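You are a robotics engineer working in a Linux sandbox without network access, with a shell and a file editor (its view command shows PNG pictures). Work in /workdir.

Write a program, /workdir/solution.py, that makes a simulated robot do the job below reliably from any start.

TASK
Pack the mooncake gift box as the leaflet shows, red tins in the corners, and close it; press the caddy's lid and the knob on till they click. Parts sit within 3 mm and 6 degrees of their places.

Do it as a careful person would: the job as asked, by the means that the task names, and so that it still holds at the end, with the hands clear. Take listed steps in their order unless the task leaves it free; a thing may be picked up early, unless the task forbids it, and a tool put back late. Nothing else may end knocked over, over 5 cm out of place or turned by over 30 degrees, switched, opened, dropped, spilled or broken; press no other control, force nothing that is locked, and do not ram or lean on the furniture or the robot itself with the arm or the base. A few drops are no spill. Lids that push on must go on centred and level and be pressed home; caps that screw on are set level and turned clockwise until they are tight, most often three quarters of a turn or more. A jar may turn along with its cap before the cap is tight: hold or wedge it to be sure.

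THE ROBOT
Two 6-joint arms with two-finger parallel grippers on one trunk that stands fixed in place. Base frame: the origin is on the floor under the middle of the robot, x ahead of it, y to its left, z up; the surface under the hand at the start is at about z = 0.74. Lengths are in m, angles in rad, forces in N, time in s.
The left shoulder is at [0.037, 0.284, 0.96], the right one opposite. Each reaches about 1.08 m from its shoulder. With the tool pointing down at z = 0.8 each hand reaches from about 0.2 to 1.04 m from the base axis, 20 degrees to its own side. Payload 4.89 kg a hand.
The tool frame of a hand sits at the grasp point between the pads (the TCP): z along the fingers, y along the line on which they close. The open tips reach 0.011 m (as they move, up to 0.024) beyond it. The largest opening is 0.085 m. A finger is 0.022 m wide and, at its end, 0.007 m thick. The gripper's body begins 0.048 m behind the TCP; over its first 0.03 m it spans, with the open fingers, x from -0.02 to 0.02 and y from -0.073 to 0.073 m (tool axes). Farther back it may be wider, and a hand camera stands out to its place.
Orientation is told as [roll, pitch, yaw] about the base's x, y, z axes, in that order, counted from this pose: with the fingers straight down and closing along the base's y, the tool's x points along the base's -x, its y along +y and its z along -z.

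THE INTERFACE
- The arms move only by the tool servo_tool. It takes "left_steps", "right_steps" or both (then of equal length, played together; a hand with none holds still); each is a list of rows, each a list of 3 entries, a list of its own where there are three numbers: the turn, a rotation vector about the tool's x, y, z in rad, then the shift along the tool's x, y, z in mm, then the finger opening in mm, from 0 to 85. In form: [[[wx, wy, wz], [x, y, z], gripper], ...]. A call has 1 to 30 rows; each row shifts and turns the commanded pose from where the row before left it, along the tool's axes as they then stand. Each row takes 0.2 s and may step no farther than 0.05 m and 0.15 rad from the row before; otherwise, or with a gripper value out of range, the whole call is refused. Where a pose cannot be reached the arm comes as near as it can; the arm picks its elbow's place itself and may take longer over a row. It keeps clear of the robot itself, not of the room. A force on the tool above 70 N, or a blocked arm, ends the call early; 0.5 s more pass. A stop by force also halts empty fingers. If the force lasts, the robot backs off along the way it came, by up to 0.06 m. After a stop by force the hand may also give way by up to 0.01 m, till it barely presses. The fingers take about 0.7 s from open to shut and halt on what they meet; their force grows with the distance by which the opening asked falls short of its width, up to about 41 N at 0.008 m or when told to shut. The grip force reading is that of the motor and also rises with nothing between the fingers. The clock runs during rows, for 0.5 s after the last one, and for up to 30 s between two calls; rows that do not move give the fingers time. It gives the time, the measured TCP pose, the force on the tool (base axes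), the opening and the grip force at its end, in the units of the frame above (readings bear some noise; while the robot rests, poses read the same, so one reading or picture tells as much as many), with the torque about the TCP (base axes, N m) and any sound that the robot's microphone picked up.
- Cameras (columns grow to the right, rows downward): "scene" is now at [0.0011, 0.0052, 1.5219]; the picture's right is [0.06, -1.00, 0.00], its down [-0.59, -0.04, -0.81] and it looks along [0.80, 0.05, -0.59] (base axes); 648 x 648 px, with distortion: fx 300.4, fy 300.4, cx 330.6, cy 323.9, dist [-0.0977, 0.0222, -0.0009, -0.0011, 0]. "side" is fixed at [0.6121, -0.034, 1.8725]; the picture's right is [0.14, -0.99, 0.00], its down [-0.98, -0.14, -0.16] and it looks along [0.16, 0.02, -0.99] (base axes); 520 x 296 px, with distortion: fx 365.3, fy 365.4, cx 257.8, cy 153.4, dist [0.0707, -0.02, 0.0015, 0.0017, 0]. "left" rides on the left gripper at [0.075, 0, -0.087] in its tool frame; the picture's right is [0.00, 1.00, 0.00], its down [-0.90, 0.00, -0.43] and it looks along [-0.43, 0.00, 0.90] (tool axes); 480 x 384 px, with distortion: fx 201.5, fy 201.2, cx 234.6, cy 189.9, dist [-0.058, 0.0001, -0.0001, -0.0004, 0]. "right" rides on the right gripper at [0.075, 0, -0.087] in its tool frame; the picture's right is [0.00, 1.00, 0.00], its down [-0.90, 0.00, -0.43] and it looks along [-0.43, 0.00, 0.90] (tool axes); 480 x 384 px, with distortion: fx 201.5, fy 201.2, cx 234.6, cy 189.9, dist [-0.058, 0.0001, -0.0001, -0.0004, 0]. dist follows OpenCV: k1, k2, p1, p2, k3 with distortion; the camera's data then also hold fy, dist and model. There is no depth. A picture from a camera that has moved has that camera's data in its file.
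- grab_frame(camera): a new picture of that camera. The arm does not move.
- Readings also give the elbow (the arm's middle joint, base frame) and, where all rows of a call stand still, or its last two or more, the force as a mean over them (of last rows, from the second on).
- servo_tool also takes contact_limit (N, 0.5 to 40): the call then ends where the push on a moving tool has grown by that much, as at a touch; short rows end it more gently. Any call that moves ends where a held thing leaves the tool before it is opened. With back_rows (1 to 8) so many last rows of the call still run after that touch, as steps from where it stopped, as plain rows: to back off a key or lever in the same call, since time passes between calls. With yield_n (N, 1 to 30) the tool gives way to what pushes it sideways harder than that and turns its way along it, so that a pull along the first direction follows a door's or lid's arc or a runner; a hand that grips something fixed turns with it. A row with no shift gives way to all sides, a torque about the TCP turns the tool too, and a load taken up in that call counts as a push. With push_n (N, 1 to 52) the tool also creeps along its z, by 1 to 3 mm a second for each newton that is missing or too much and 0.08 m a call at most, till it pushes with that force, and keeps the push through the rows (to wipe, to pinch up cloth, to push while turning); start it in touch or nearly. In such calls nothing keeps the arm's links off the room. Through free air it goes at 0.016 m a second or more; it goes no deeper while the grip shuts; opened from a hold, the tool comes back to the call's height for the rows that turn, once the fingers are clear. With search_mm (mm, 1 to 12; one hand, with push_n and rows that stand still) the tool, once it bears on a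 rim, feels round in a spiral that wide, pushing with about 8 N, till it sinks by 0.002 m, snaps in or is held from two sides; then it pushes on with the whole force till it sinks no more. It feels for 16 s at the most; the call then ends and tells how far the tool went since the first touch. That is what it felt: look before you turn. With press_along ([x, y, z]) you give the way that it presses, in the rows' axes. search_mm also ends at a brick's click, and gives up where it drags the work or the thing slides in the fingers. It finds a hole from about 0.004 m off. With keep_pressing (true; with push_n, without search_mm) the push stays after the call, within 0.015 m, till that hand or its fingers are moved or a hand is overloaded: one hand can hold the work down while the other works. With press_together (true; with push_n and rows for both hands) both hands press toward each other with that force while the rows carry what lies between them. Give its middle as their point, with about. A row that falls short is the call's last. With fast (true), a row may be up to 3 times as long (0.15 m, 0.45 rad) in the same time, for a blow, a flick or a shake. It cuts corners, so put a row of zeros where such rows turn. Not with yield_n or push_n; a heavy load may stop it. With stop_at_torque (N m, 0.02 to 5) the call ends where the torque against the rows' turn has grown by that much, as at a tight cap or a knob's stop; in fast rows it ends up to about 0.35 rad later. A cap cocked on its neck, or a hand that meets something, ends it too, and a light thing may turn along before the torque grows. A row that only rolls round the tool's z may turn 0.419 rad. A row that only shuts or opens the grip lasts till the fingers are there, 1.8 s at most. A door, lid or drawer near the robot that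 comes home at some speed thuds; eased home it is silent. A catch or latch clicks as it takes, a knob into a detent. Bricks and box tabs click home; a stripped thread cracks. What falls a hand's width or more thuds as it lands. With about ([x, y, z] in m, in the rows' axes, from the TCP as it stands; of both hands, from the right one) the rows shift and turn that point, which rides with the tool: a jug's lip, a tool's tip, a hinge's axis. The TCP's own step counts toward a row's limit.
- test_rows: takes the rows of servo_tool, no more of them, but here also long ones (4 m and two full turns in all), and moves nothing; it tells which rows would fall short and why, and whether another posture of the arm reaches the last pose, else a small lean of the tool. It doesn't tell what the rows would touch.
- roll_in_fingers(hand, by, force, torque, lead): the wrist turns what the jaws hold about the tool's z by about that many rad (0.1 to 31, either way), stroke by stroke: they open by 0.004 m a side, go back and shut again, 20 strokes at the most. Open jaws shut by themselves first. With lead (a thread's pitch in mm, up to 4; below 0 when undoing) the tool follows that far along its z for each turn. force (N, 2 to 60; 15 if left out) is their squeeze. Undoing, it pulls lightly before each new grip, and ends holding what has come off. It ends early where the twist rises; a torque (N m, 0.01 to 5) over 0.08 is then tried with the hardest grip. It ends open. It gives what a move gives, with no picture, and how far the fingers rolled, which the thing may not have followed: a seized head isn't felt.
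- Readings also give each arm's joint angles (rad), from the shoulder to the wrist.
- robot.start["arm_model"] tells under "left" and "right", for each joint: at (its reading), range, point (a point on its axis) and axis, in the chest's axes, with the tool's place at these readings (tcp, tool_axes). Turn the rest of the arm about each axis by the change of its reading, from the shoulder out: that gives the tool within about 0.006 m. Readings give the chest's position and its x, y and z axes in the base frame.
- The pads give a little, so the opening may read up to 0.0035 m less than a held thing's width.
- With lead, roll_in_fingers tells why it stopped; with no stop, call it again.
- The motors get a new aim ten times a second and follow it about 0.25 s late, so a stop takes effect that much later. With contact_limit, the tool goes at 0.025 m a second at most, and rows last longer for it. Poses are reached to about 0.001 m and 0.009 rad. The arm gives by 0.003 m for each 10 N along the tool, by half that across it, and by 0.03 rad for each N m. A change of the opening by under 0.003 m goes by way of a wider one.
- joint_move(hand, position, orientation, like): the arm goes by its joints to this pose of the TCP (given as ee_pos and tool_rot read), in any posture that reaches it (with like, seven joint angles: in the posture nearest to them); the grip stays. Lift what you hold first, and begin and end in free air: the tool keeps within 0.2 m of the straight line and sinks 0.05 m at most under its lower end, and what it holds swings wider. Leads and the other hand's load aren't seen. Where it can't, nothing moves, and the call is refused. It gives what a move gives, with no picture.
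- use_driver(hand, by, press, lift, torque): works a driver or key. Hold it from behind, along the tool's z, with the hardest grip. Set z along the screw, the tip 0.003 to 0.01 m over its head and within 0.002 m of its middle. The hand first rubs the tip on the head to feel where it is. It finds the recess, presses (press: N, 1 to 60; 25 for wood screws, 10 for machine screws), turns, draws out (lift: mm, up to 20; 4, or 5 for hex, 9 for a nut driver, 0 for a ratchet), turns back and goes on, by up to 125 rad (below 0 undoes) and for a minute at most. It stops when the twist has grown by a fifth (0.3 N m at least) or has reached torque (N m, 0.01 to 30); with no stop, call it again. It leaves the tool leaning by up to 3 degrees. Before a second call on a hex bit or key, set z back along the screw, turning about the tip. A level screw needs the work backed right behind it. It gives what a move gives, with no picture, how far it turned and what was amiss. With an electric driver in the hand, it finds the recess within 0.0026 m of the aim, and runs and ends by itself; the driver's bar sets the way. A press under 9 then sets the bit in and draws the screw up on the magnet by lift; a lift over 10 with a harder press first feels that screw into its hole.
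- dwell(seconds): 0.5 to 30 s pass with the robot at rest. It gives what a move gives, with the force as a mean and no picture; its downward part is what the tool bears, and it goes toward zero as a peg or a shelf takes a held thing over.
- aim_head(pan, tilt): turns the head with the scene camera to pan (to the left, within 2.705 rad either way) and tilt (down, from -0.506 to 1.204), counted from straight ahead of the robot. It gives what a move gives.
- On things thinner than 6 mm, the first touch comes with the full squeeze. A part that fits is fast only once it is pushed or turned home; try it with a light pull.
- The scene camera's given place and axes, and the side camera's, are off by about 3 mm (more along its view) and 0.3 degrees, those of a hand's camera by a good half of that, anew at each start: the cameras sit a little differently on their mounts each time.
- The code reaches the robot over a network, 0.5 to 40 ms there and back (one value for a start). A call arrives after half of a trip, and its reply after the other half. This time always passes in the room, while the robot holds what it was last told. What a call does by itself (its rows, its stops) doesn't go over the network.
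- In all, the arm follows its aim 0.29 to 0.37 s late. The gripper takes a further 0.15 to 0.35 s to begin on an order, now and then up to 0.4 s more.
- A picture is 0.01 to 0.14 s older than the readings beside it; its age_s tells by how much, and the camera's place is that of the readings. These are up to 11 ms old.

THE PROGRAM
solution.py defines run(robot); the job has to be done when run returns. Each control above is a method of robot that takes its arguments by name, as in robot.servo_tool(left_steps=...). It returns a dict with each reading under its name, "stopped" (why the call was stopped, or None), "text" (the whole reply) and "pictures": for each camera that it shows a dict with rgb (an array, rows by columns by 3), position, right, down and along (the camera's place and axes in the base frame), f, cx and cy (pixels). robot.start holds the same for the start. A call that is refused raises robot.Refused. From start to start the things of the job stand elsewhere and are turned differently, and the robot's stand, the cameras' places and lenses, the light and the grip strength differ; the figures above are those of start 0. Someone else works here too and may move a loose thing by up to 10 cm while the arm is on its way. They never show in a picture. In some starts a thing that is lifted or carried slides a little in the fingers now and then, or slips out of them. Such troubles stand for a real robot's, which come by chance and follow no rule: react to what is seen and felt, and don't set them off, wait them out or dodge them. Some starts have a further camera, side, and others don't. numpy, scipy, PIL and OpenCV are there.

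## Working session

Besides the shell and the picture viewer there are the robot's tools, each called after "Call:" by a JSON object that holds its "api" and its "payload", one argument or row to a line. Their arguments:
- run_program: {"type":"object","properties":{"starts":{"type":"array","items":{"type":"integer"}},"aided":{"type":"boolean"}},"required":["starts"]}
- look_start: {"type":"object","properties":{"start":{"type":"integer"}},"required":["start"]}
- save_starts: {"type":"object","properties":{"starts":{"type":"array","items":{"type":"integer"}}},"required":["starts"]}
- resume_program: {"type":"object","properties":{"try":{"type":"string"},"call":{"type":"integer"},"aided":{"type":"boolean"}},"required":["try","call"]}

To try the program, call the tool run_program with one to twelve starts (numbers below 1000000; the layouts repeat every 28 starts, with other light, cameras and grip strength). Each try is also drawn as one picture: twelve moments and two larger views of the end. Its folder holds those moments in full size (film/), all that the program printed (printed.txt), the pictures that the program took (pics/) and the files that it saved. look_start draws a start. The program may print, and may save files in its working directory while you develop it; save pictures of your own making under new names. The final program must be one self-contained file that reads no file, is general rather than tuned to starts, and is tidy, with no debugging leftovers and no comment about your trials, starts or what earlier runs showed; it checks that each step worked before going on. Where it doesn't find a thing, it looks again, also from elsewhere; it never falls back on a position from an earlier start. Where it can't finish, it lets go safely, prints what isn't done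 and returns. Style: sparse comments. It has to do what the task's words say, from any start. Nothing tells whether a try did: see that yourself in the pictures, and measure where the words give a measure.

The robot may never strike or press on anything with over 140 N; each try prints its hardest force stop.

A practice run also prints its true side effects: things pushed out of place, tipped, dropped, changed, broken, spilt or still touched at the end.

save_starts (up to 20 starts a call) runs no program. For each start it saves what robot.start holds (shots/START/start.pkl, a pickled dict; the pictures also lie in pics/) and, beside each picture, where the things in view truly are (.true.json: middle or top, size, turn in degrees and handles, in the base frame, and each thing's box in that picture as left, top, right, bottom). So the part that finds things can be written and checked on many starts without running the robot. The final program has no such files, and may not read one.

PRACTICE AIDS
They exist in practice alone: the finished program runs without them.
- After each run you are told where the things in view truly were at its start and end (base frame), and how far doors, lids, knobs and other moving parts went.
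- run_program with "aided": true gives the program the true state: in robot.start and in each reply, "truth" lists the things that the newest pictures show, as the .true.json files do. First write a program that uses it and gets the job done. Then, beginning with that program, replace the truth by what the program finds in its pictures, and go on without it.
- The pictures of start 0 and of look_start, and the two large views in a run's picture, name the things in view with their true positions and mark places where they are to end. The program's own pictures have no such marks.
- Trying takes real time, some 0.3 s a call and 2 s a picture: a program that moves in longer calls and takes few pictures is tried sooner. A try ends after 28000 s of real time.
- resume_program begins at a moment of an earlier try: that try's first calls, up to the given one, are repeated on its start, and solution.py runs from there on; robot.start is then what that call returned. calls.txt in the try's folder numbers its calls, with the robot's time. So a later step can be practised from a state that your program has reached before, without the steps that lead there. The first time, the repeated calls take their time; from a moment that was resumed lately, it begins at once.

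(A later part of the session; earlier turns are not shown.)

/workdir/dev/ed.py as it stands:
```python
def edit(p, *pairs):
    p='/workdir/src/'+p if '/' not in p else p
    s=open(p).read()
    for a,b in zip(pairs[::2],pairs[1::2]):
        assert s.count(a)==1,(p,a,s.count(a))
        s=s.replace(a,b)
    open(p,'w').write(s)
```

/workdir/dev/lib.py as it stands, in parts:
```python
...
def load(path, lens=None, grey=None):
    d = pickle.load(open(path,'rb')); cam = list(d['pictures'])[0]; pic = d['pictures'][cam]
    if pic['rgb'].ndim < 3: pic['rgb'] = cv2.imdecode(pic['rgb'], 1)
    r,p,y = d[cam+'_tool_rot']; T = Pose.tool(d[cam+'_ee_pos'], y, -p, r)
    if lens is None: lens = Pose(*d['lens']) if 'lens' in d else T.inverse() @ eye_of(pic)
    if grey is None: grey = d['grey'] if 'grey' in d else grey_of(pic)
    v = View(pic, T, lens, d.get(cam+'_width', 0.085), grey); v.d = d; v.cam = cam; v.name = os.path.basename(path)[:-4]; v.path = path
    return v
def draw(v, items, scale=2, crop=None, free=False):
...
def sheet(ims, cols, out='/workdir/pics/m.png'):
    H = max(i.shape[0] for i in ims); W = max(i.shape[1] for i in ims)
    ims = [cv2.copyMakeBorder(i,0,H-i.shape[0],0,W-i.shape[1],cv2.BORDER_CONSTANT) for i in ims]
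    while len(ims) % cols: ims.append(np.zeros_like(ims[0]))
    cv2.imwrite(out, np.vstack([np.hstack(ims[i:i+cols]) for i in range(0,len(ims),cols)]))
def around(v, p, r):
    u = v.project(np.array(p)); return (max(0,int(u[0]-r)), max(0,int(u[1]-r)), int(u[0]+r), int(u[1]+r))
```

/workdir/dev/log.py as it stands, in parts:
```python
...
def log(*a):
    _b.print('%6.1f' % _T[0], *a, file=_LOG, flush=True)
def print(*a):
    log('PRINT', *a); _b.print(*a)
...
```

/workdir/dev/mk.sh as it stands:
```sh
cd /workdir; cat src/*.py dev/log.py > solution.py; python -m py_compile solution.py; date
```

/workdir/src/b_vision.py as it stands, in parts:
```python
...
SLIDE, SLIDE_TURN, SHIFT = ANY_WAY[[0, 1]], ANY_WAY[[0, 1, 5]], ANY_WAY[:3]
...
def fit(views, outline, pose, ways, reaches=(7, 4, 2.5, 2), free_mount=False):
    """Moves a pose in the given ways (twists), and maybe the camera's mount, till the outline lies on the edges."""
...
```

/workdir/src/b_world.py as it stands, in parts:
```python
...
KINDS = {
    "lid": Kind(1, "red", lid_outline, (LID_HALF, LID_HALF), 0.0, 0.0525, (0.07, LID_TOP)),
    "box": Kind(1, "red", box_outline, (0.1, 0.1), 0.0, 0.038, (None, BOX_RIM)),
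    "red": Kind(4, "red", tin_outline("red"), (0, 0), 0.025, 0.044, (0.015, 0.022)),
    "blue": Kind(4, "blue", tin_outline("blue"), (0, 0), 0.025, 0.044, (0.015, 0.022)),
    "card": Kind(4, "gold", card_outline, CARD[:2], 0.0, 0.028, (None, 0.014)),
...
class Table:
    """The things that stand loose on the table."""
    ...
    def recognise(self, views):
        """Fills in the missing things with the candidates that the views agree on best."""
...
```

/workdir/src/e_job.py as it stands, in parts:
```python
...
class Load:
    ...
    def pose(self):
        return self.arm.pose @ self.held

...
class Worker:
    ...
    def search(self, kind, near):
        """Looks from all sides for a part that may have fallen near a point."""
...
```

View /workdir/pics/m.png

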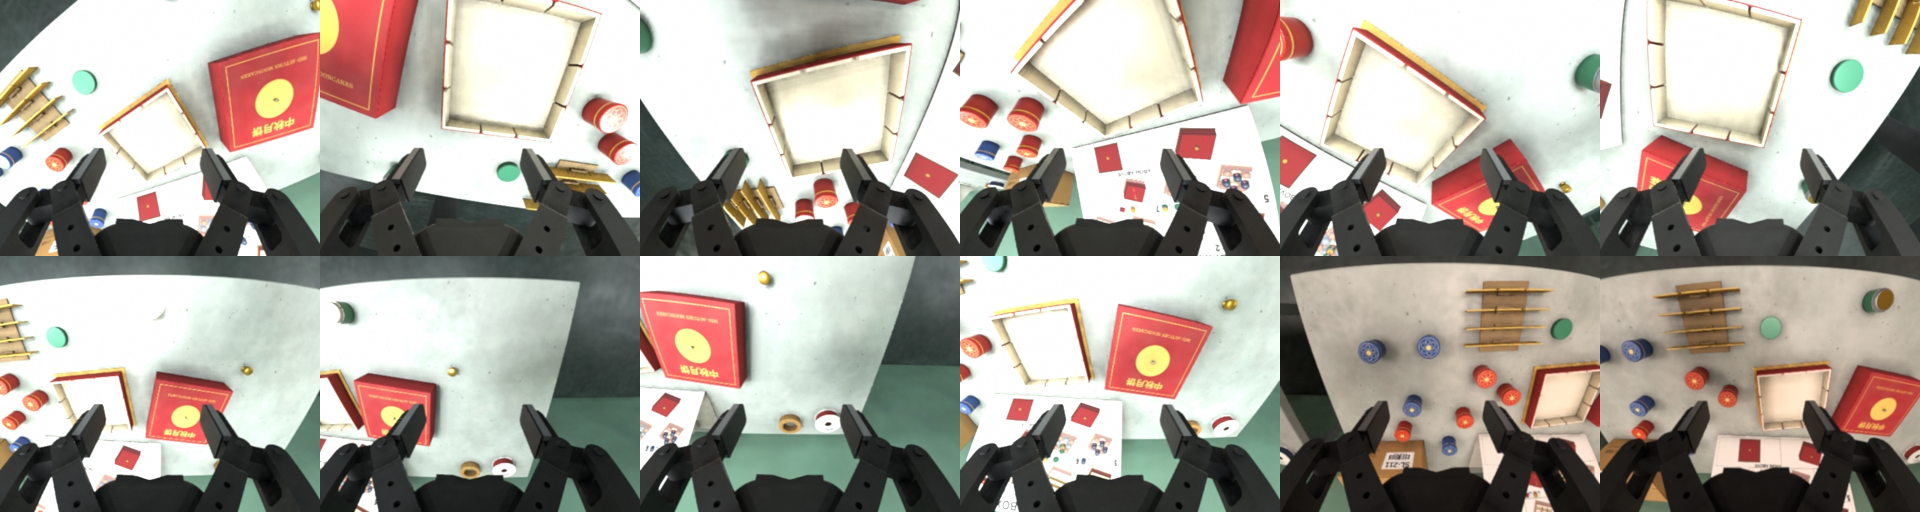

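```bash
cd /workdir; sed -n 1,105p src/b_vision.py; sed -n 129,256p src/b_vision.py
```

```text
# ---------------------------------------------------------------- pictures

MIXES = {"red": (0.6, -1.6, 0.6), "blue": (-0.7, -0.3, 0.6), "green": (-1, 0.5, 0), "gold": (0.4, 0.6, -1),
         "brass": (0, 0.55, -1), "jade": (-1, 1.5, -0.5), "dark": (0, -1, 0)}


def sample(image, uv):
    grid = uv.reshape(-1, uv.shape[-2], 2).astype(np.float32)
    return cv2.remap(image, grid, None, cv2.INTER_CUBIC, borderMode=cv2.BORDER_REPLICATE).reshape(uv.shape[:-1])


def grey_of(picture):
    """Colour cast of a camera, taken from the grey table."""
    rgb = picture["rgb"][:200:2, ::2].reshape(-1, 3).astype(float)
    level = rgb.mean(1)
    bright = (level > 0.6 * np.percentile(level, 80)) & (rgb.max(1) < 250)
    grey = np.median(rgb[bright] / level[bright, None], axis=0)
    return grey / grey.mean()


def eye_of(picture):
    axes = np.array([picture["right"], picture["down"], picture["along"]], float).T
    return Pose(np.array(picture["position"], float), turn(rotvec(axes)))


class View:
    """A hand camera's picture with its geometry and colour maps."""

    def __init__(self, picture, tool, lens, opening, grey):
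        self.picture, self.tool, self.eye = picture, tool, tool @ lens
        rgb = (picture["rgb"] / grey).astype(np.float32)
        self.rgb = rgb / max(float(np.percentile(rgb[:220].max(2), 60)), 20.0)
        self.maps = {name: self.rgb @ np.array(mix, np.float32) for name, mix in MIXES.items()}
        self.masks = self.colour_masks()
        self.free = self.beside_gripper(opening)
        self.screens = []

    def beside_gripper(self, opening):
        free = np.ones(self.rgb.shape[:2], np.uint8)
        tip, half = tip_length(opening), opening / 2
        sections = [(0.013, half - 0.0015, half + 0.0095, tip + 0.002),
                    (0.013, half - 0.0015, half + 0.016, tip - 0.034),
                    (0.021, half - 0.004, half + 0.027, tip - 0.040),
                    (0.022, 0.0, 0.076, -0.046), (0.024, 0.0, 0.076, -0.07)]
        for side, pair in itertools.product((1, -1), zip(sections, sections[1:])):
            points = [(x, side * y, z) for w, y0, y1, z in pair for x in (-w, w) for y in (y0, y1)]
            hull = cv2.convexHull(self.project(self.tool.at(points)).round().astype(np.int32))
            cv2.fillConvexPoly(free, hull, 0)
        free[315:] = 0
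        free[:3] = free[:, :3] = free[:, -3:] = 0
        return free

    def project(self, points):
        d = self.eye.local(points)
        depth = np.maximum(d[..., 2], 1e-3)
        x, y = np.clip(d[..., 0] / depth, -1.8, 1.8), np.clip(d[..., 1] / depth, -1.5, 1.5)
        k1, k2, p1, p2, k3 = self.picture["dist"]
        r2 = x * x + y * y
        k = 1 + r2 * (k1 + r2 * (k2 + r2 * k3))
        u = x * k + 2 * p1 * x * y + p2 * (r2 + 2 * x * x)
        v = y * k + 2 * p2 * x * y + p1 * (r2 + 2 * y * y)
        return np.stack([self.picture["f"] * u + self.picture["cx"], self.picture["fy"] * v + self.picture["cy"]], -1)

    def sees(self, points):
        height, width = self.free.shape
        uv = self.project(points).round().astype(int)
        free = self.free[np.clip(uv[..., 1], 0, height - 1), np.clip(uv[..., 0], 0, width - 1)] > 0
        if self.screens:
            rays = (self.eye.p - points) / np.linalg.norm(self.eye.p - points, axis=-1, keepdims=True)
            probes = points + np.multiply.outer(np.arange(0.003, 0.06, 0.003), rays)
            free &= np.min([thing.gaps(probes) for thing in self.screens], axis=(0, 1)) > 0.0005
        return free

    def pixel(self, points):
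        """Metres per pixel at these points."""
        return self.eye.local(points)[..., 2] / self.picture["f"]

    def colour_masks(self):
        r, g, b = cv2.split(cv2.GaussianBlur(self.rgb, (0, 0), 0.7))
        return {"red": np.minimum(r - g, r - 2 * g + b) > 0.12 * r + 0.02,
                "blue": np.minimum(b - r, 1.5 * (b - g)) > 0.14 * b + 0.02,
                "green": (g - r > 0.16 * g + 0.02) & (g - b > 0.03 * g),
                "gold": (g - b > 0.25 * g + 0.02) & (r > 0.9 * g) & (g > 0.55 * r),
                "glare": self.picture["rgb"][..., :2].min(2) > 235}

    def share(self, colour, points):
        """Share of the visible points that show this colour."""
        uv = self.project(points[self.sees(points)]).round().astype(int)
        return float(self.masks[colour][uv[:, 1], uv[:, 0]].mean()) if len(uv) else 0.0

    def cover(self, points):
        """The part of the picture that a body with these corners covers."""
        cover = np.zeros_like(self.free)
        if self.eye.local(points)[:, 2].min() > 0.02:
            cv2.fillConvexPoly(cover, cv2.convexHull(self.project(points).round().astype(np.int32)), 1)
        return cv2.dilate(cover, np.ones((7, 7), np.uint8))

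    def without(self, bodies):
        view = copy.copy(self)
        for points in bodies:
            view.free = view.free * (1 - self.cover(points))
        return view



# ---------------------------------------------------------------- outlines
# An outline gives, for an eye in the part's frame, its edges as (colour, points, along, inward).

def circle(radius, z, count=40):
    angles = (np.arange(count) + 0.5) * 2 * np.pi / count
    out = np.c_[np.cos(angles), np.sin(angles), np.zeros(count)]
    return radius * out + z * Z, np.cross(Z, out), out


def lathe(colour, profile, eye, cut_top=False):
    """Silhouette of a convex turned body; with cut_top its colour ends at the top rim's near side."""
    normals = [(0, -1)] + [(z1 - z0, r0 - r1) for (r0, z0), (r1, z1) in zip(profile, profile[1:])] + [(0, 1)]
    middle = (profile[0][1] + profile[-1][1]) / 2 * Z
    parts = []
    for k, (radius, z) in enumerate(profile):
        points, along, out = circle(radius, z)
        below, above = (np.sum((eye - points) * (a * out + b * Z), 1) > 0 for a, b in normals[k:k + 2])
        if cut_top and k == len(profile) - 1:
            parts.append((points[below], along[below], np.tile(-Z, (below.sum(), 1))))
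        else:
            keep = below != above
            parts.append((points[keep], along[keep], middle - points[keep]))
    distance = np.hypot(*eye[:2])
    for (r0, z0), (r1, z1) in zip(profile, profile[1:]):
        if r0 == r1 and distance > 1.2 * r0:
            slant = distance / np.linalg.norm(eye - middle)
            count = max(1, int((z1 - z0) * slant / r0 * 6))
            for side in (1, -1):
                out = heading(np.arctan2(eye[1], eye[0]) + side * np.arccos(r0 / distance))
                points = r0 * out + np.outer(z0 + (z1 - z0) * (np.arange(count) + 0.5) / count, Z)
                parts.append((points, np.tile(Z, (count, 1)), np.tile(-out, (count, 1))))
    return (colour, *map(np.vstack, zip(*parts)))


def block(colour, half, eye, spacing):
    """Silhouette of a block that stands on the origin."""
    middle, parts = half[2] * Z, []
    for k, a, b in itertools.product(range(3), (1, -1), (1, -1)):
        along, first, second = np.roll(np.eye(3), -k, axis=0)
        centre = middle + half * (a * first + b * second)
        if ((eye - centre) @ (a * first) > 0) != ((eye - centre) @ (b * second) > 0):
            count = max(3, int(2 * half[k] / spacing))
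            points = centre + np.outer(np.linspace(-1, 1, count) * max(half[k] - 0.004, 0), along)
            parts.append((points, np.tile(along, (count, 1)), middle - points))
    return (colour, *map(np.vstack, zip(*parts)))


def square(half, z, places):
    out = np.repeat([X, Y, -X, -Y], len(places), axis=0)
    along = np.cross(Z, out)
    return half * out + np.tile(places, 4)[:, None] * along + z * Z, along, out


def box_outline(eye):
    places = np.r_[np.linspace(-0.083, -0.036, 8), np.linspace(-0.021, 0.021, 7), np.linspace(0.036, 0.083, 8)]
    liner, along, out = square(0.0901, 0.0366, places)
    wall, flange = square(0.0917, 0.038, places)[0], square(0.1, 0.0, places)[0]
    behind, facing = out @ eye < 0.07, out @ eye > 0.115
    return [("dark", liner, along, out), ("dark", wall[behind], along[behind], -out[behind]),
            ("gold", flange[facing], along[facing], -out[facing])]


def lid_outline(eye):
    points, along, out = circle(*LID_DISC)
    return [("red", points, along, out), block("red", np.array([LID_HALF, LID_HALF, LID_TOP / 2]), eye, 0.008)]


def caddy_outline(eye):
    points, along, out = circle(*CADDY_TOP)
    top = [("gold", points, along, -out)]
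    return top + [lathe("green", CADDY, eye, cut_top=True)] if np.hypot(*eye[:2]) > 0.4 * eye[2] else top


def card_outline(eye):
    return [block("gold", CARD * [1, 1, 0.5], eye, 0.006)]


def dot_outline(colour):
    points, along, out = circle(*TIN_DOT, count=16)
    return lambda eye: [(colour, points, along, out)] if eye[2] - TIN_DOT[1] > 0.2 * np.linalg.norm(eye) else []


def cap_top_outline(eye):
    points, along, out = circle(*CAP_TOP)
    return [("jade", points, along, -out)]


def tin_outline(colour):
    dot = dot_outline(colour)
    return lambda eye: [lathe(colour, TIN, eye)] + dot(eye)


def turned(colour, profile):
    return lambda eye: [lathe(colour, profile, eye)]


ANY_WAY = np.eye(6)
SLIDE, SLIDE_TURN, SHIFT = ANY_WAY[[0, 1]], ANY_WAY[[0, 1, 5]], ANY_WAY[:3]

Fit = namedtuple("Fit", "pose support seen")


def measure(view, outline, pose, reach):
    """Edge offsets of an outline in one view, and the share of the outline that is in sight."""
    found, total = [], 0
    for colour, points, along, inward in outline(pose.local(view.eye.p)):
        total += len(points)
        points = pose.at(points)
        keep = view.sees(points)
        if keep.any():
            found.append((points[keep], *view.edges(colour, points[keep], along[keep] @ pose.R.T,
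                                                    inward[keep] @ pose.R.T, reach)))
    if not found:
        return None
    found = [np.concatenate(column) for column in zip(*found)]
    return (*found, len(found[0]) / total)


def robust_solve(jacobian, offset, scale, stiffness):
    step, weight = np.zeros(jacobian.shape[1]), 1 / (1 + (offset / (3 * scale)) ** 2)
    for _ in range(6):
        step = np.linalg.solve(jacobian.T * weight @ jacobian + np.diag(stiffness), jacobian.T * weight @ offset)
        weight = 1 / (1 + ((offset - jacobian @ step) / scale) ** 2) ** 2
    return step
```

```bash
cd /workdir; cat > dev/u3.py <<'E'
exec(open('/workdir/dev/lib.py').read())
import re
def cal(run,first):
    vs=[load('/workdir/runs/%s/v%03d.pkl'%(run,n)) for n in range(first,first+6)]
    l=[x for x in open('/workdir/runs/%s/log.txt'%run) if 'survey to' in x][0]
    x,y=map(float,re.search(r"\('box', (\S+), (\S+)\)",l).groups())
    t=Table(); t.counts={k:int(k=='box') for k in KINDS}; t.recognise([load('/workdir/runs/%s/v%03d.pkl'%(run,n)) for n in range(1,9)])
    f=fit(vs,box_outline,t.things[0].pose,SLIDE_TURN,(10,7,4,3,2,2),free_mount=True)
    s=[fit([v],box_outline,f.pose,0*SLIDE,(2,)) for v in vs]
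    sat=np.mean([(v.picture['rgb'][:250].min(-1)>250).mean() for v in vs])
    print(run,vs[0].cam,'sat %.2f'%sat,(f.pose.p*1000).round(1),'%.2f'%f.support,[round(x.support,2) for x in s]); sys.stdout.flush()
    return vs,f
if __name__=='__main__':
    for k in (9,23,37,51,65,79,85): vs,f=cal('039_start284',k)
    vs,f=cal('039_start284',9)
    sheet([cv2.resize(draw(v,[('box',f.pose)],3,around(v,f.pose.p,125)),(600,600)) for v in vs],3)
E
python dev/u3.py
```

```text
039_start284 left sat 0.44 [910.3 -49.8 740. ] 0.71 [0.48, 0.82, 0.74, 0.37, 0.83, 0.97]
039_start284 left sat 0.47 [910.5 -49.6 740. ] 0.70 [0.59, 0.64, 0.82, 0.35, 0.77, 0.99]
039_start284 left sat 0.41 [910.4 -49.7 740. ] 0.70 [0.47, 0.76, 0.72, 0.4, 0.83, 0.97]
039_start284 left sat 0.43 [910.4 -49.8 740. ] 0.71 [0.4, 0.88, 0.81, 0.34, 0.82, 0.97]
039_start284 left sat 0.41 [910.4 -49.8 740. ] 0.75 [0.59, 0.95, 0.69, 0.46, 0.78, 1.0]
039_start284 left sat 0.31 [910.4 -49.8 740. ] 0.82 [0.69, 0.96, 0.87, 0.62, 0.81, 0.98]
039_start284 right sat 0.00 [910.4 -49.7 740. ] 0.93 [0.85, 0.98, 0.97, 0.83, 0.89, 1.0]
039_start284 left sat 0.44 [910.3 -49.8 740. ] 0.71 [0.48, 0.82, 0.74, 0.37, 0.83, 0.97]
```

View /workdir/pics/m.png

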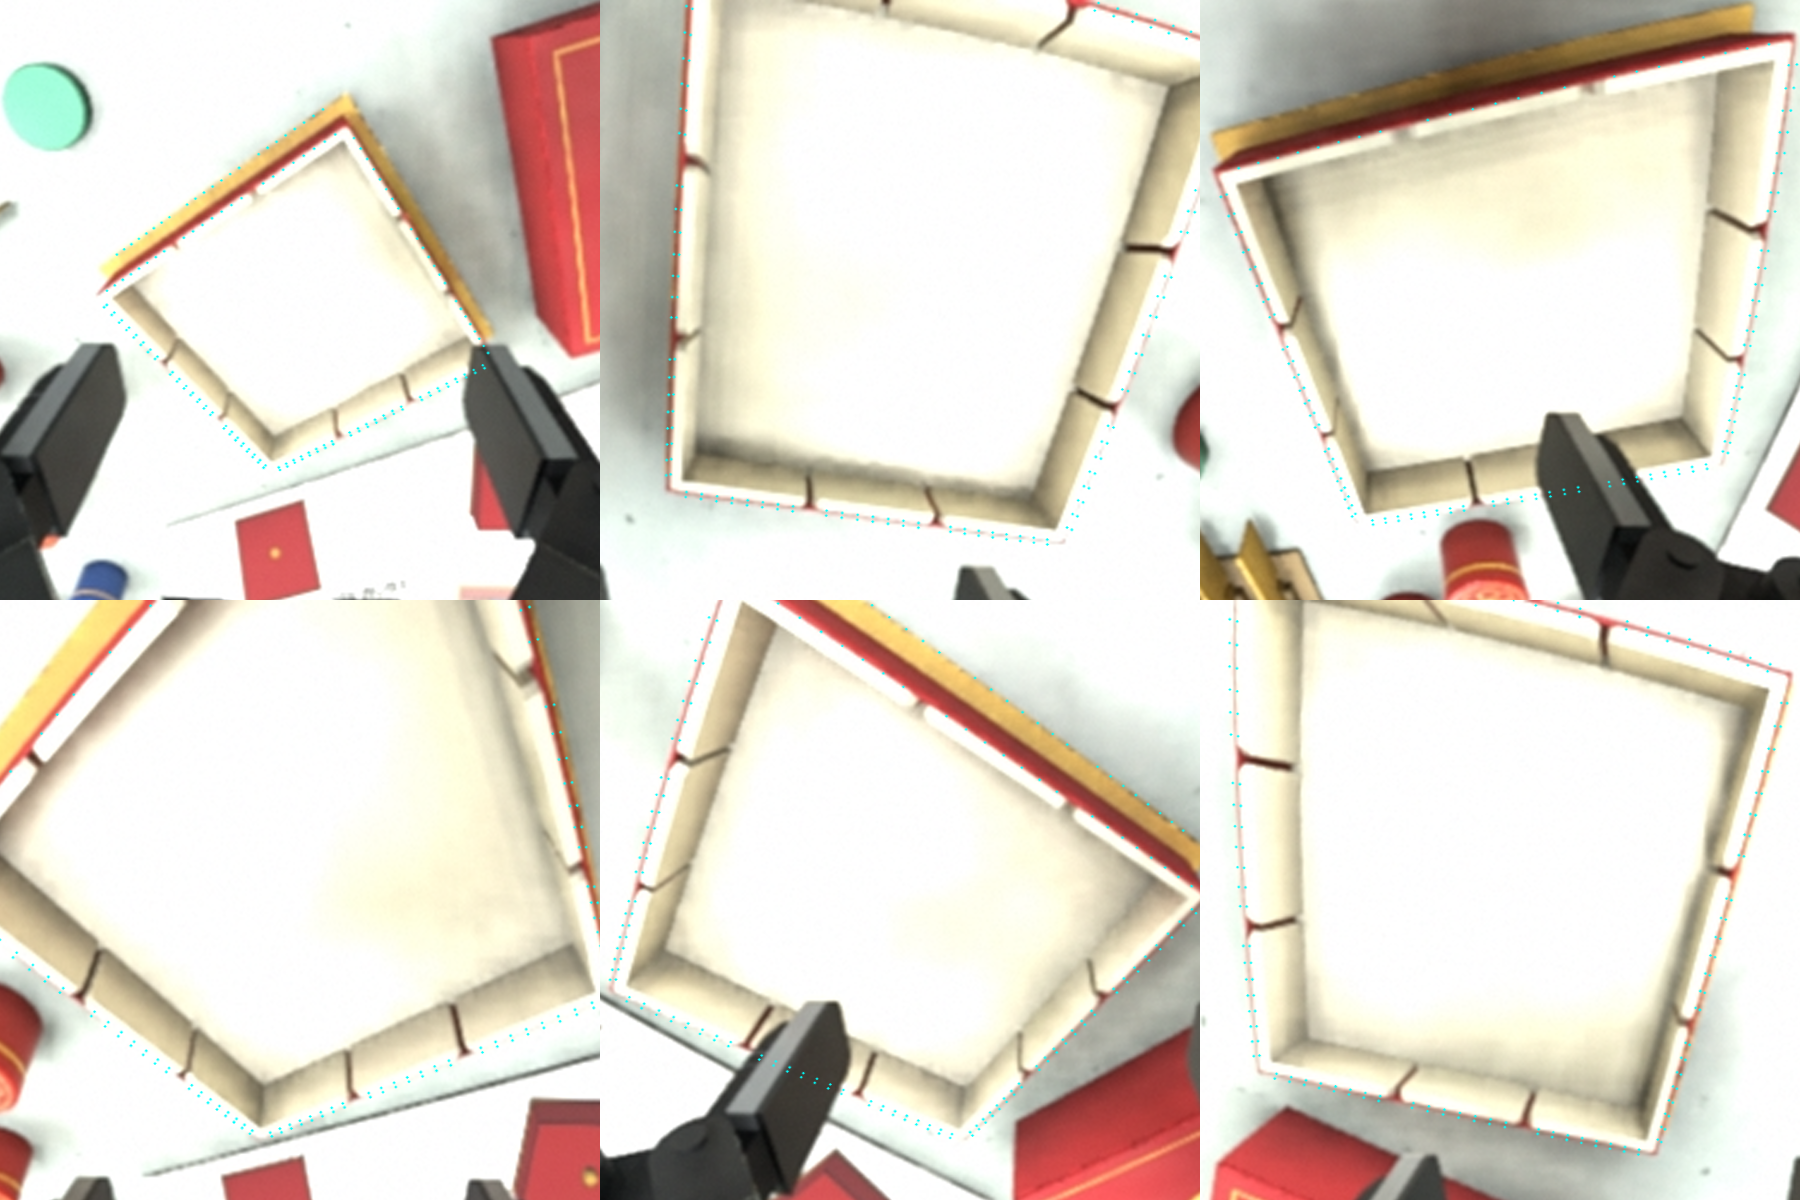

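```bash
cd /workdir; cat > /tmp/e.py <<'E'
exec(open('/workdir/dev/ed.py').read())
edit('b_vision.py', '''    found = [np.concatenate(column) for column in zip(*found)]
    return (*found, len(found[0]) / total)
''', '''    points, uv, normal, offset, hit = (np.concatenate(column) for column in zip(*found))
    keep = hit | ~view.masks["white"][tuple(uv.round().astype(int).T[::-1])]
    return points[keep], uv[keep], normal[keep], offset[keep], hit[keep], keep.sum() / total
''',
'''"""Edge offsets of an outline in one view, and the share of the outline that is in sight."""''',
'''"""Edge offsets of an outline in one view, and the share of it that is in sight and not overexposed."""''',
'''                "glare": self.picture["rgb"][..., :2].min(2) > 235}''',
'''                "glare": self.picture["rgb"][..., :2].min(2) > 235, "white": self.picture["rgb"].min(2) > 240}''')
E
python /tmp/e.py; python dev/u3.py; python - <<'E'
print([n for n in range(308,600) if n%28<14][:140])
E
```

```text
039_start284 left sat 0.44 [910.3 -49.8 740. ] 0.89 [0.83, 0.93, 0.88, 0.73, 0.92, 0.97]
039_start284 left sat 0.47 [910.5 -49.6 740. ] 0.92 [0.88, 0.91, 0.95, 0.81, 0.9, 0.99]
039_start284 left sat 0.41 [910.4 -49.7 740. ] 0.91 [0.82, 0.99, 0.9, 0.71, 0.92, 0.97]
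039_start284 left sat 0.43 [910.4 -49.8 740. ] 0.93 [0.8, 0.95, 0.94, 0.98, 0.9, 0.97]
039_start284 left sat 0.41 [910.4 -49.8 740. ] 0.93 [0.86, 1.0, 0.94, 0.81, 0.89, 1.0]
039_start284 left sat 0.31 [910.4 -49.8 740. ] 0.92 [0.84, 1.0, 0.96, 0.79, 0.92, 0.98]
039_start284 right sat 0.00 [910.4 -49.7 740. ] 0.93 [0.85, 0.98, 0.97, 0.83, 0.89, 1.0]
039_start284 left sat 0.44 [910.3 -49.8 740. ] 0.89 [0.83, 0.93, 0.88, 0.73, 0.92, 0.97]
[308, 309, 310, 311, 312, 313, 314, 315, 316, 317, 318, 319, 320, 321, 336, 337, 338, 339, 340, 341, 342, 343, 344, 345, 346, 347, 348, 349, 364, 365, 366, 367, 368, 369, 370, 371, 372, 373, 374, 375, 376, 377, 392, 393, 394, 395, 396, 397, 398, 399, 400, 401, 402, 403, 404, 405, 420, 421, 422, 423, 424, 425, 426, 427, 428, 429, 430, 431, 432, 433, 448, 449, 450, 451, 452, 453, 454, 455, 456, 457, 458, 459, 460, 461, 476, 477, 478, 479, 480, 481, 482, 483, 484, 485, 486, 487, 488, 489, 504, 505, 506, 507, 508, 509, 510, 511, 512, 513, 514, 515, 516, 517, 532, 533, 534, 535, 536, 537, 538, 539, 540, 541, 542, 543, 544, 545, 560, 561, 562, 563, 564, 565, 566, 567, 568, 569, 570, 571, 572, 573]
```

Call:
{"api": "save_starts", "payload": {
  "starts": [308,309,310,311,312,313,314,315,316,317,318,319,320,321,336,337,338,339,340,341]
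}}

```text
shots/308: start.pkl, 
shots/309: start.pkl, 
shots/310: start.pkl, 
shots/311: start.pkl, pics/000_scene.true.json, pics/000_right.true.json, pics/000_left.true.json, pics/000_side.true.json
shots/312: start.pkl, 
shots/313: start.pkl, 
shots/314: start.pkl, 
shots/315: start.pkl, 
shots/316: start.pkl, pics/000_scene.true.json, pics/000_right.true.json, pics/000_left.true.json, pics/000_side.true.json
shots/317: start.pkl, 
shots/318: start.pkl, 
shots/319: start.pkl, pics/000_scene.true.json, pics/000_right.true.json, pics/000_left.true.json, pics/000_side.true.json
shots/320: start.pkl, pics/000_scene.true.json, pics/000_right.true.json, pics/000_left.true.json, pics/000_side.true.json
shots/321: start.pkl, pics/000_scene.true.json, pics/000_right.true.json, pics/000_left.true.json, pics/000_side.true.json
shots/336: start.pkl, 
shots/337: start.pkl, 
shots/338: start.pkl, 
shots/339: start.pkl, pics/000_scene.true.json, pics/000_right.true.json, pics/000_left.true.json, pics/000_side.true.json
shots/340: start.pkl, 
shots/341: start.pkl, 
```

Call:
{"api": "save_starts", "payload": {
  "starts": [342,343,344,345,346,347,348,349,364,365,366,367,368,369,370,371,372,373,374,375]
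}}

```text
shots/342: start.pkl, 
shots/343: start.pkl, 
shots/344: start.pkl, pics/000_scene.true.json, pics/000_right.true.json, pics/000_left.true.json, pics/000_side.true.json
shots/345: start.pkl, 
shots/346: start.pkl, 
shots/347: start.pkl, pics/000_scene.true.json, pics/000_right.true.json, pics/000_left.true.json, pics/000_side.true.json
shots/348: start.pkl, pics/000_scene.true.json, pics/000_right.true.json, pics/000_left.true.json, pics/000_side.true.json
shots/349: start.pkl, pics/000_scene.true.json, pics/000_right.true.json, pics/000_left.true.json, pics/000_side.true.json
shots/364: start.pkl, 
shots/365: start.pkl, 
shots/366: start.pkl, 
shots/367: start.pkl, pics/000_scene.true.json, pics/000_right.true.json, pics/000_left.true.json, pics/000_side.true.json
shots/368: start.pkl, 
shots/369: start.pkl, 
shots/370: start.pkl, 
shots/371: start.pkl, 
shots/372: start.pkl, pics/000_scene.true.json, pics/000_right.true.json, pics/000_left.true.json, pics/000_side.true.json
shots/373: start.pkl, 
shots/374: start.pkl, 
shots/375: start.pkl, pics/000_scene.true.json, pics/000_right.true.json, pics/000_left.true.json, pics/000_side.true.json
```

Call:
{"api": "save_starts", "payload": {
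  "starts": [376,377,392,393,394,395,396,397,398,399,400,401,402,403,404,405,420,421,422,423]
}}

```text
shots/376: start.pkl, pics/000_scene.true.json, pics/000_right.true.json, pics/000_left.true.json, pics/000_side.true.json
shots/377: start.pkl, pics/000_scene.true.json, pics/000_right.true.json, pics/000_left.true.json, pics/000_side.true.json
shots/392: start.pkl, 
shots/393: start.pkl, 
shots/394: start.pkl, 
shots/395: start.pkl, pics/000_scene.true.json, pics/000_right.true.json, pics/000_left.true.json, pics/000_side.true.json
shots/396: start.pkl, 
shots/397: start.pkl, 
shots/398: start.pkl, 
shots/399: start.pkl, 
shots/400: start.pkl, pics/000_scene.true.json, pics/000_right.true.json, pics/000_left.true.json, pics/000_side.true.json
shots/401: start.pkl, 
shots/402: start.pkl, 
shots/403: start.pkl, pics/000_scene.true.json, pics/000_right.true.json, pics/000_left.true.json, pics/000_side.true.json
shots/404: start.pkl, pics/000_scene.true.json, pics/000_right.true.json, pics/000_left.true.json, pics/000_side.true.json
shots/405: start.pkl, pics/000_scene.true.json, pics/000_right.true.json, pics/000_left.true.json, pics/000_side.true.json
shots/420: start.pkl, 
shots/421: start.pkl, 
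shots/422: start.pkl, 
shots/423: start.pkl, pics/000_scene.true.json, pics/000_right.true.json, pics/000_left.true.json, pics/000_side.true.json
```

Call:
{"api": "save_starts", "payload": {
  "starts": [424,425,426,427,428,429,430,431,432,433,448,449,450,451,452,453,454,455,456,457]
}}

```text
shots/424: start.pkl, 
shots/425: start.pkl, 
shots/426: start.pkl, 
shots/427: start.pkl, 
shots/428: start.pkl, pics/000_scene.true.json, pics/000_right.true.json, pics/000_left.true.json, pics/000_side.true.json
shots/429: start.pkl, 
shots/430: start.pkl, 
shots/431: start.pkl, pics/000_scene.true.json, pics/000_right.true.json, pics/000_left.true.json, pics/000_side.true.json
shots/432: start.pkl, pics/000_scene.true.json, pics/000_right.true.json, pics/000_left.true.json, pics/000_side.true.json
shots/433: start.pkl, pics/000_scene.true.json, pics/000_right.true.json, pics/000_left.true.json, pics/000_side.true.json
shots/448: start.pkl, 
shots/449: start.pkl, 
shots/450: start.pkl, 
shots/451: start.pkl, pics/000_scene.true.json, pics/000_right.true.json, pics/000_left.true.json, pics/000_side.true.json
shots/452: start.pkl, 
shots/453: start.pkl, 
shots/454: start.pkl, 
shots/455: start.pkl, 
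shots/456: start.pkl, pics/000_scene.true.json, pics/000_right.true.json, pics/000_left.true.json, pics/000_side.true.json
shots/457: start.pkl, 
```

Call:
{"api": "save_starts", "payload": {
  "starts": [458,459,460,461,476,477,478,479,480,481,482,483,484,485,486,487,488,489,504,505]
}}

```text
shots/458: start.pkl, 
shots/459: start.pkl, pics/000_scene.true.json, pics/000_right.true.json, pics/000_left.true.json, pics/000_side.true.json
shots/460: start.pkl, pics/000_scene.true.json, pics/000_right.true.json, pics/000_left.true.json, pics/000_side.true.json
shots/461: start.pkl, pics/000_scene.true.json, pics/000_right.true.json, pics/000_left.true.json, pics/000_side.true.json
shots/476: start.pkl, 
shots/477: start.pkl, 
shots/478: start.pkl, 
shots/479: start.pkl, pics/000_scene.true.json, pics/000_right.true.json, pics/000_left.true.json, pics/000_side.true.json
shots/480: start.pkl, 
shots/481: start.pkl, 
shots/482: start.pkl, 
shots/483: start.pkl, 
shots/484: start.pkl, pics/000_scene.true.json, pics/000_right.true.json, pics/000_left.true.json, pics/000_side.true.json
shots/485: start.pkl, 
shots/486: start.pkl, 
shots/487: start.pkl, pics/000_scene.true.json, pics/000_right.true.json, pics/000_left.true.json, pics/000_side.true.json
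shots/488: start.pkl, pics/000_scene.true.json, pics/000_right.true.json, pics/000_left.true.json, pics/000_side.true.json
shots/489: start.pkl, pics/000_scene.true.json, pics/000_right.true.json, pics/000_left.true.json, pics/000_side.true.json
shots/504: start.pkl, 
shots/505: start.pkl, 
```

Call:
{"api": "save_starts", "payload": {
  "starts": [506,507,508,509,510,511,512,513,514,515,516,517,532,533,534,535,536,537,538,284]
}}

```text
shots/506: start.pkl, 
shots/507: start.pkl, pics/000_scene.true.json, pics/000_right.true.json, pics/000_left.true.json, pics/000_side.true.json
shots/508: start.pkl, 
shots/509: start.pkl, 
shots/510: start.pkl, 
shots/511: start.pkl, 
shots/512: start.pkl, pics/000_scene.true.json, pics/000_right.true.json, pics/000_left.true.json, pics/000_side.true.json
shots/513: start.pkl, 
shots/514: start.pkl, 
shots/515: start.pkl, pics/000_scene.true.json, pics/000_right.true.json, pics/000_left.true.json, pics/000_side.true.json
shots/516: start.pkl, pics/000_scene.true.json, pics/000_right.true.json, pics/000_left.true.json, pics/000_side.true.json
shots/517: start.pkl, pics/000_scene.true.json, pics/000_right.true.json, pics/000_left.true.json, pics/000_side.true.json
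shots/532: start.pkl, 
shots/533: start.pkl, 
shots/534: start.pkl, 
shots/535: start.pkl, pics/000_scene.true.json, pics/000_right.true.json, pics/000_left.true.json, pics/000_side.true.json
shots/536: start.pkl, 
shots/537: start.pkl, 
shots/538: start.pkl, 
shots/284: start.pkl, 
```

```bash
cd /workdir; cat > dev/u4.py <<'E'
import pickle,glob,numpy as np,cv2
rows=[]
for d in glob.glob('/workdir/shots/*/start.pkl'):
    n=int(d.split('/')[-2]); s=pickle.load(open(d,'rb'))
    if n<200: continue
    for cam in ('left','right'):
        im=s['pictures'][cam]['rgb'][:230].astype(np.float32)
        g=im.mean(2); lv=np.percentile(g,70)
        sat=(im.min(2)>245).mean()
        m=(g>0.6*lv)&(im.max(2)<250)
        cast=np.median(im[m]/g[m][:,None],0) if m.sum()>50 else np.ones(3)
        hp=g-cv2.GaussianBlur(g,(0,0),1.0)
        noise=np.median(abs(hp[m]))/lv*100
        full=s['pictures'][cam]['rgb'].astype(np.float32).mean(2)
        g1=np.hypot(*np.gradient(cv2.GaussianBlur(full,(0,0),0.5))); g2=np.hypot(*np.gradient(cv2.GaussianBlur(full,(0,0),2.0)))
        sharp=np.percentile(g1,99.7)/np.percentile(g2,99.7)
        rows.append((n,cam[0],lv,sat,cast[0]-cast[2],cast[1]-1,noise,sharp))
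def show(title,key,k=7):
    print(title,'|',' '.join('%d%s:%.2f'%(r[0],r[1],abs(key(r))) for r in sorted(rows,key=key)[:k]),'| median %.2f'%np.median([abs(key(r)) for r in rows]))
print(len(rows))
show('sat',lambda r:-r[3],12); show('bright',lambda r:-r[2]); show('dark',lambda r:r[2]); show('warm',lambda r:-r[4]); show('cold',lambda r:r[4]); show('green',lambda r:-r[5]); show('magenta',lambda r:r[5]); show('noise',lambda r:-r[6]); show('blur',lambda r:r[7])
E
python dev/u4.py
```

```text
240
sat | 284l:0.09 512r:0.03 511r:0.02 425r:0.01 485l:0.01 514r:0.01 345l:0.00 345r:0.00 369r:0.00 308l:0.00 421r:0.00 308r:0.00 | median 0.00
bright | 284l:209.00 425r:200.33 514r:188.00 451r:176.33 311r:173.67 392r:167.67 489r:167.33 | median 108.38
dark | 456r:63.33 405r:64.00 365l:65.00 396r:68.00 394r:69.00 420l:70.67 372r:71.00 | median 108.38
warm | 425l:0.33 429l:0.26 311l:0.24 311r:0.22 427l:0.22 319l:0.21 482l:0.21 | median 0.07
cold | 433l:0.14 347r:0.12 309r:0.11 396r:0.10 426l:0.10 449r:0.10 313r:0.09 | median 0.07
green | 452r:0.07 321r:0.07 321l:0.06 397r:0.06 399r:0.06 400l:0.06 398l:0.06 | median 0.04
magenta | 284r:0.01 396l:0.02 509r:0.02 425l:0.02 311l:0.02 510l:0.02 421l:0.03 | median 0.04
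noise | 482r:0.74 318r:0.74 405r:0.73 456r:0.73 365l:0.72 420l:0.70 478l:0.68 | median 0.50
blur | 312r:1.60 538l:1.63 340l:1.64 476l:1.66 515r:1.67 426l:1.67 392l:1.68 | median 2.10
```

```bash
cd /workdir; sh dev/mk.sh
```

```text
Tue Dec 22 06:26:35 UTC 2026
```

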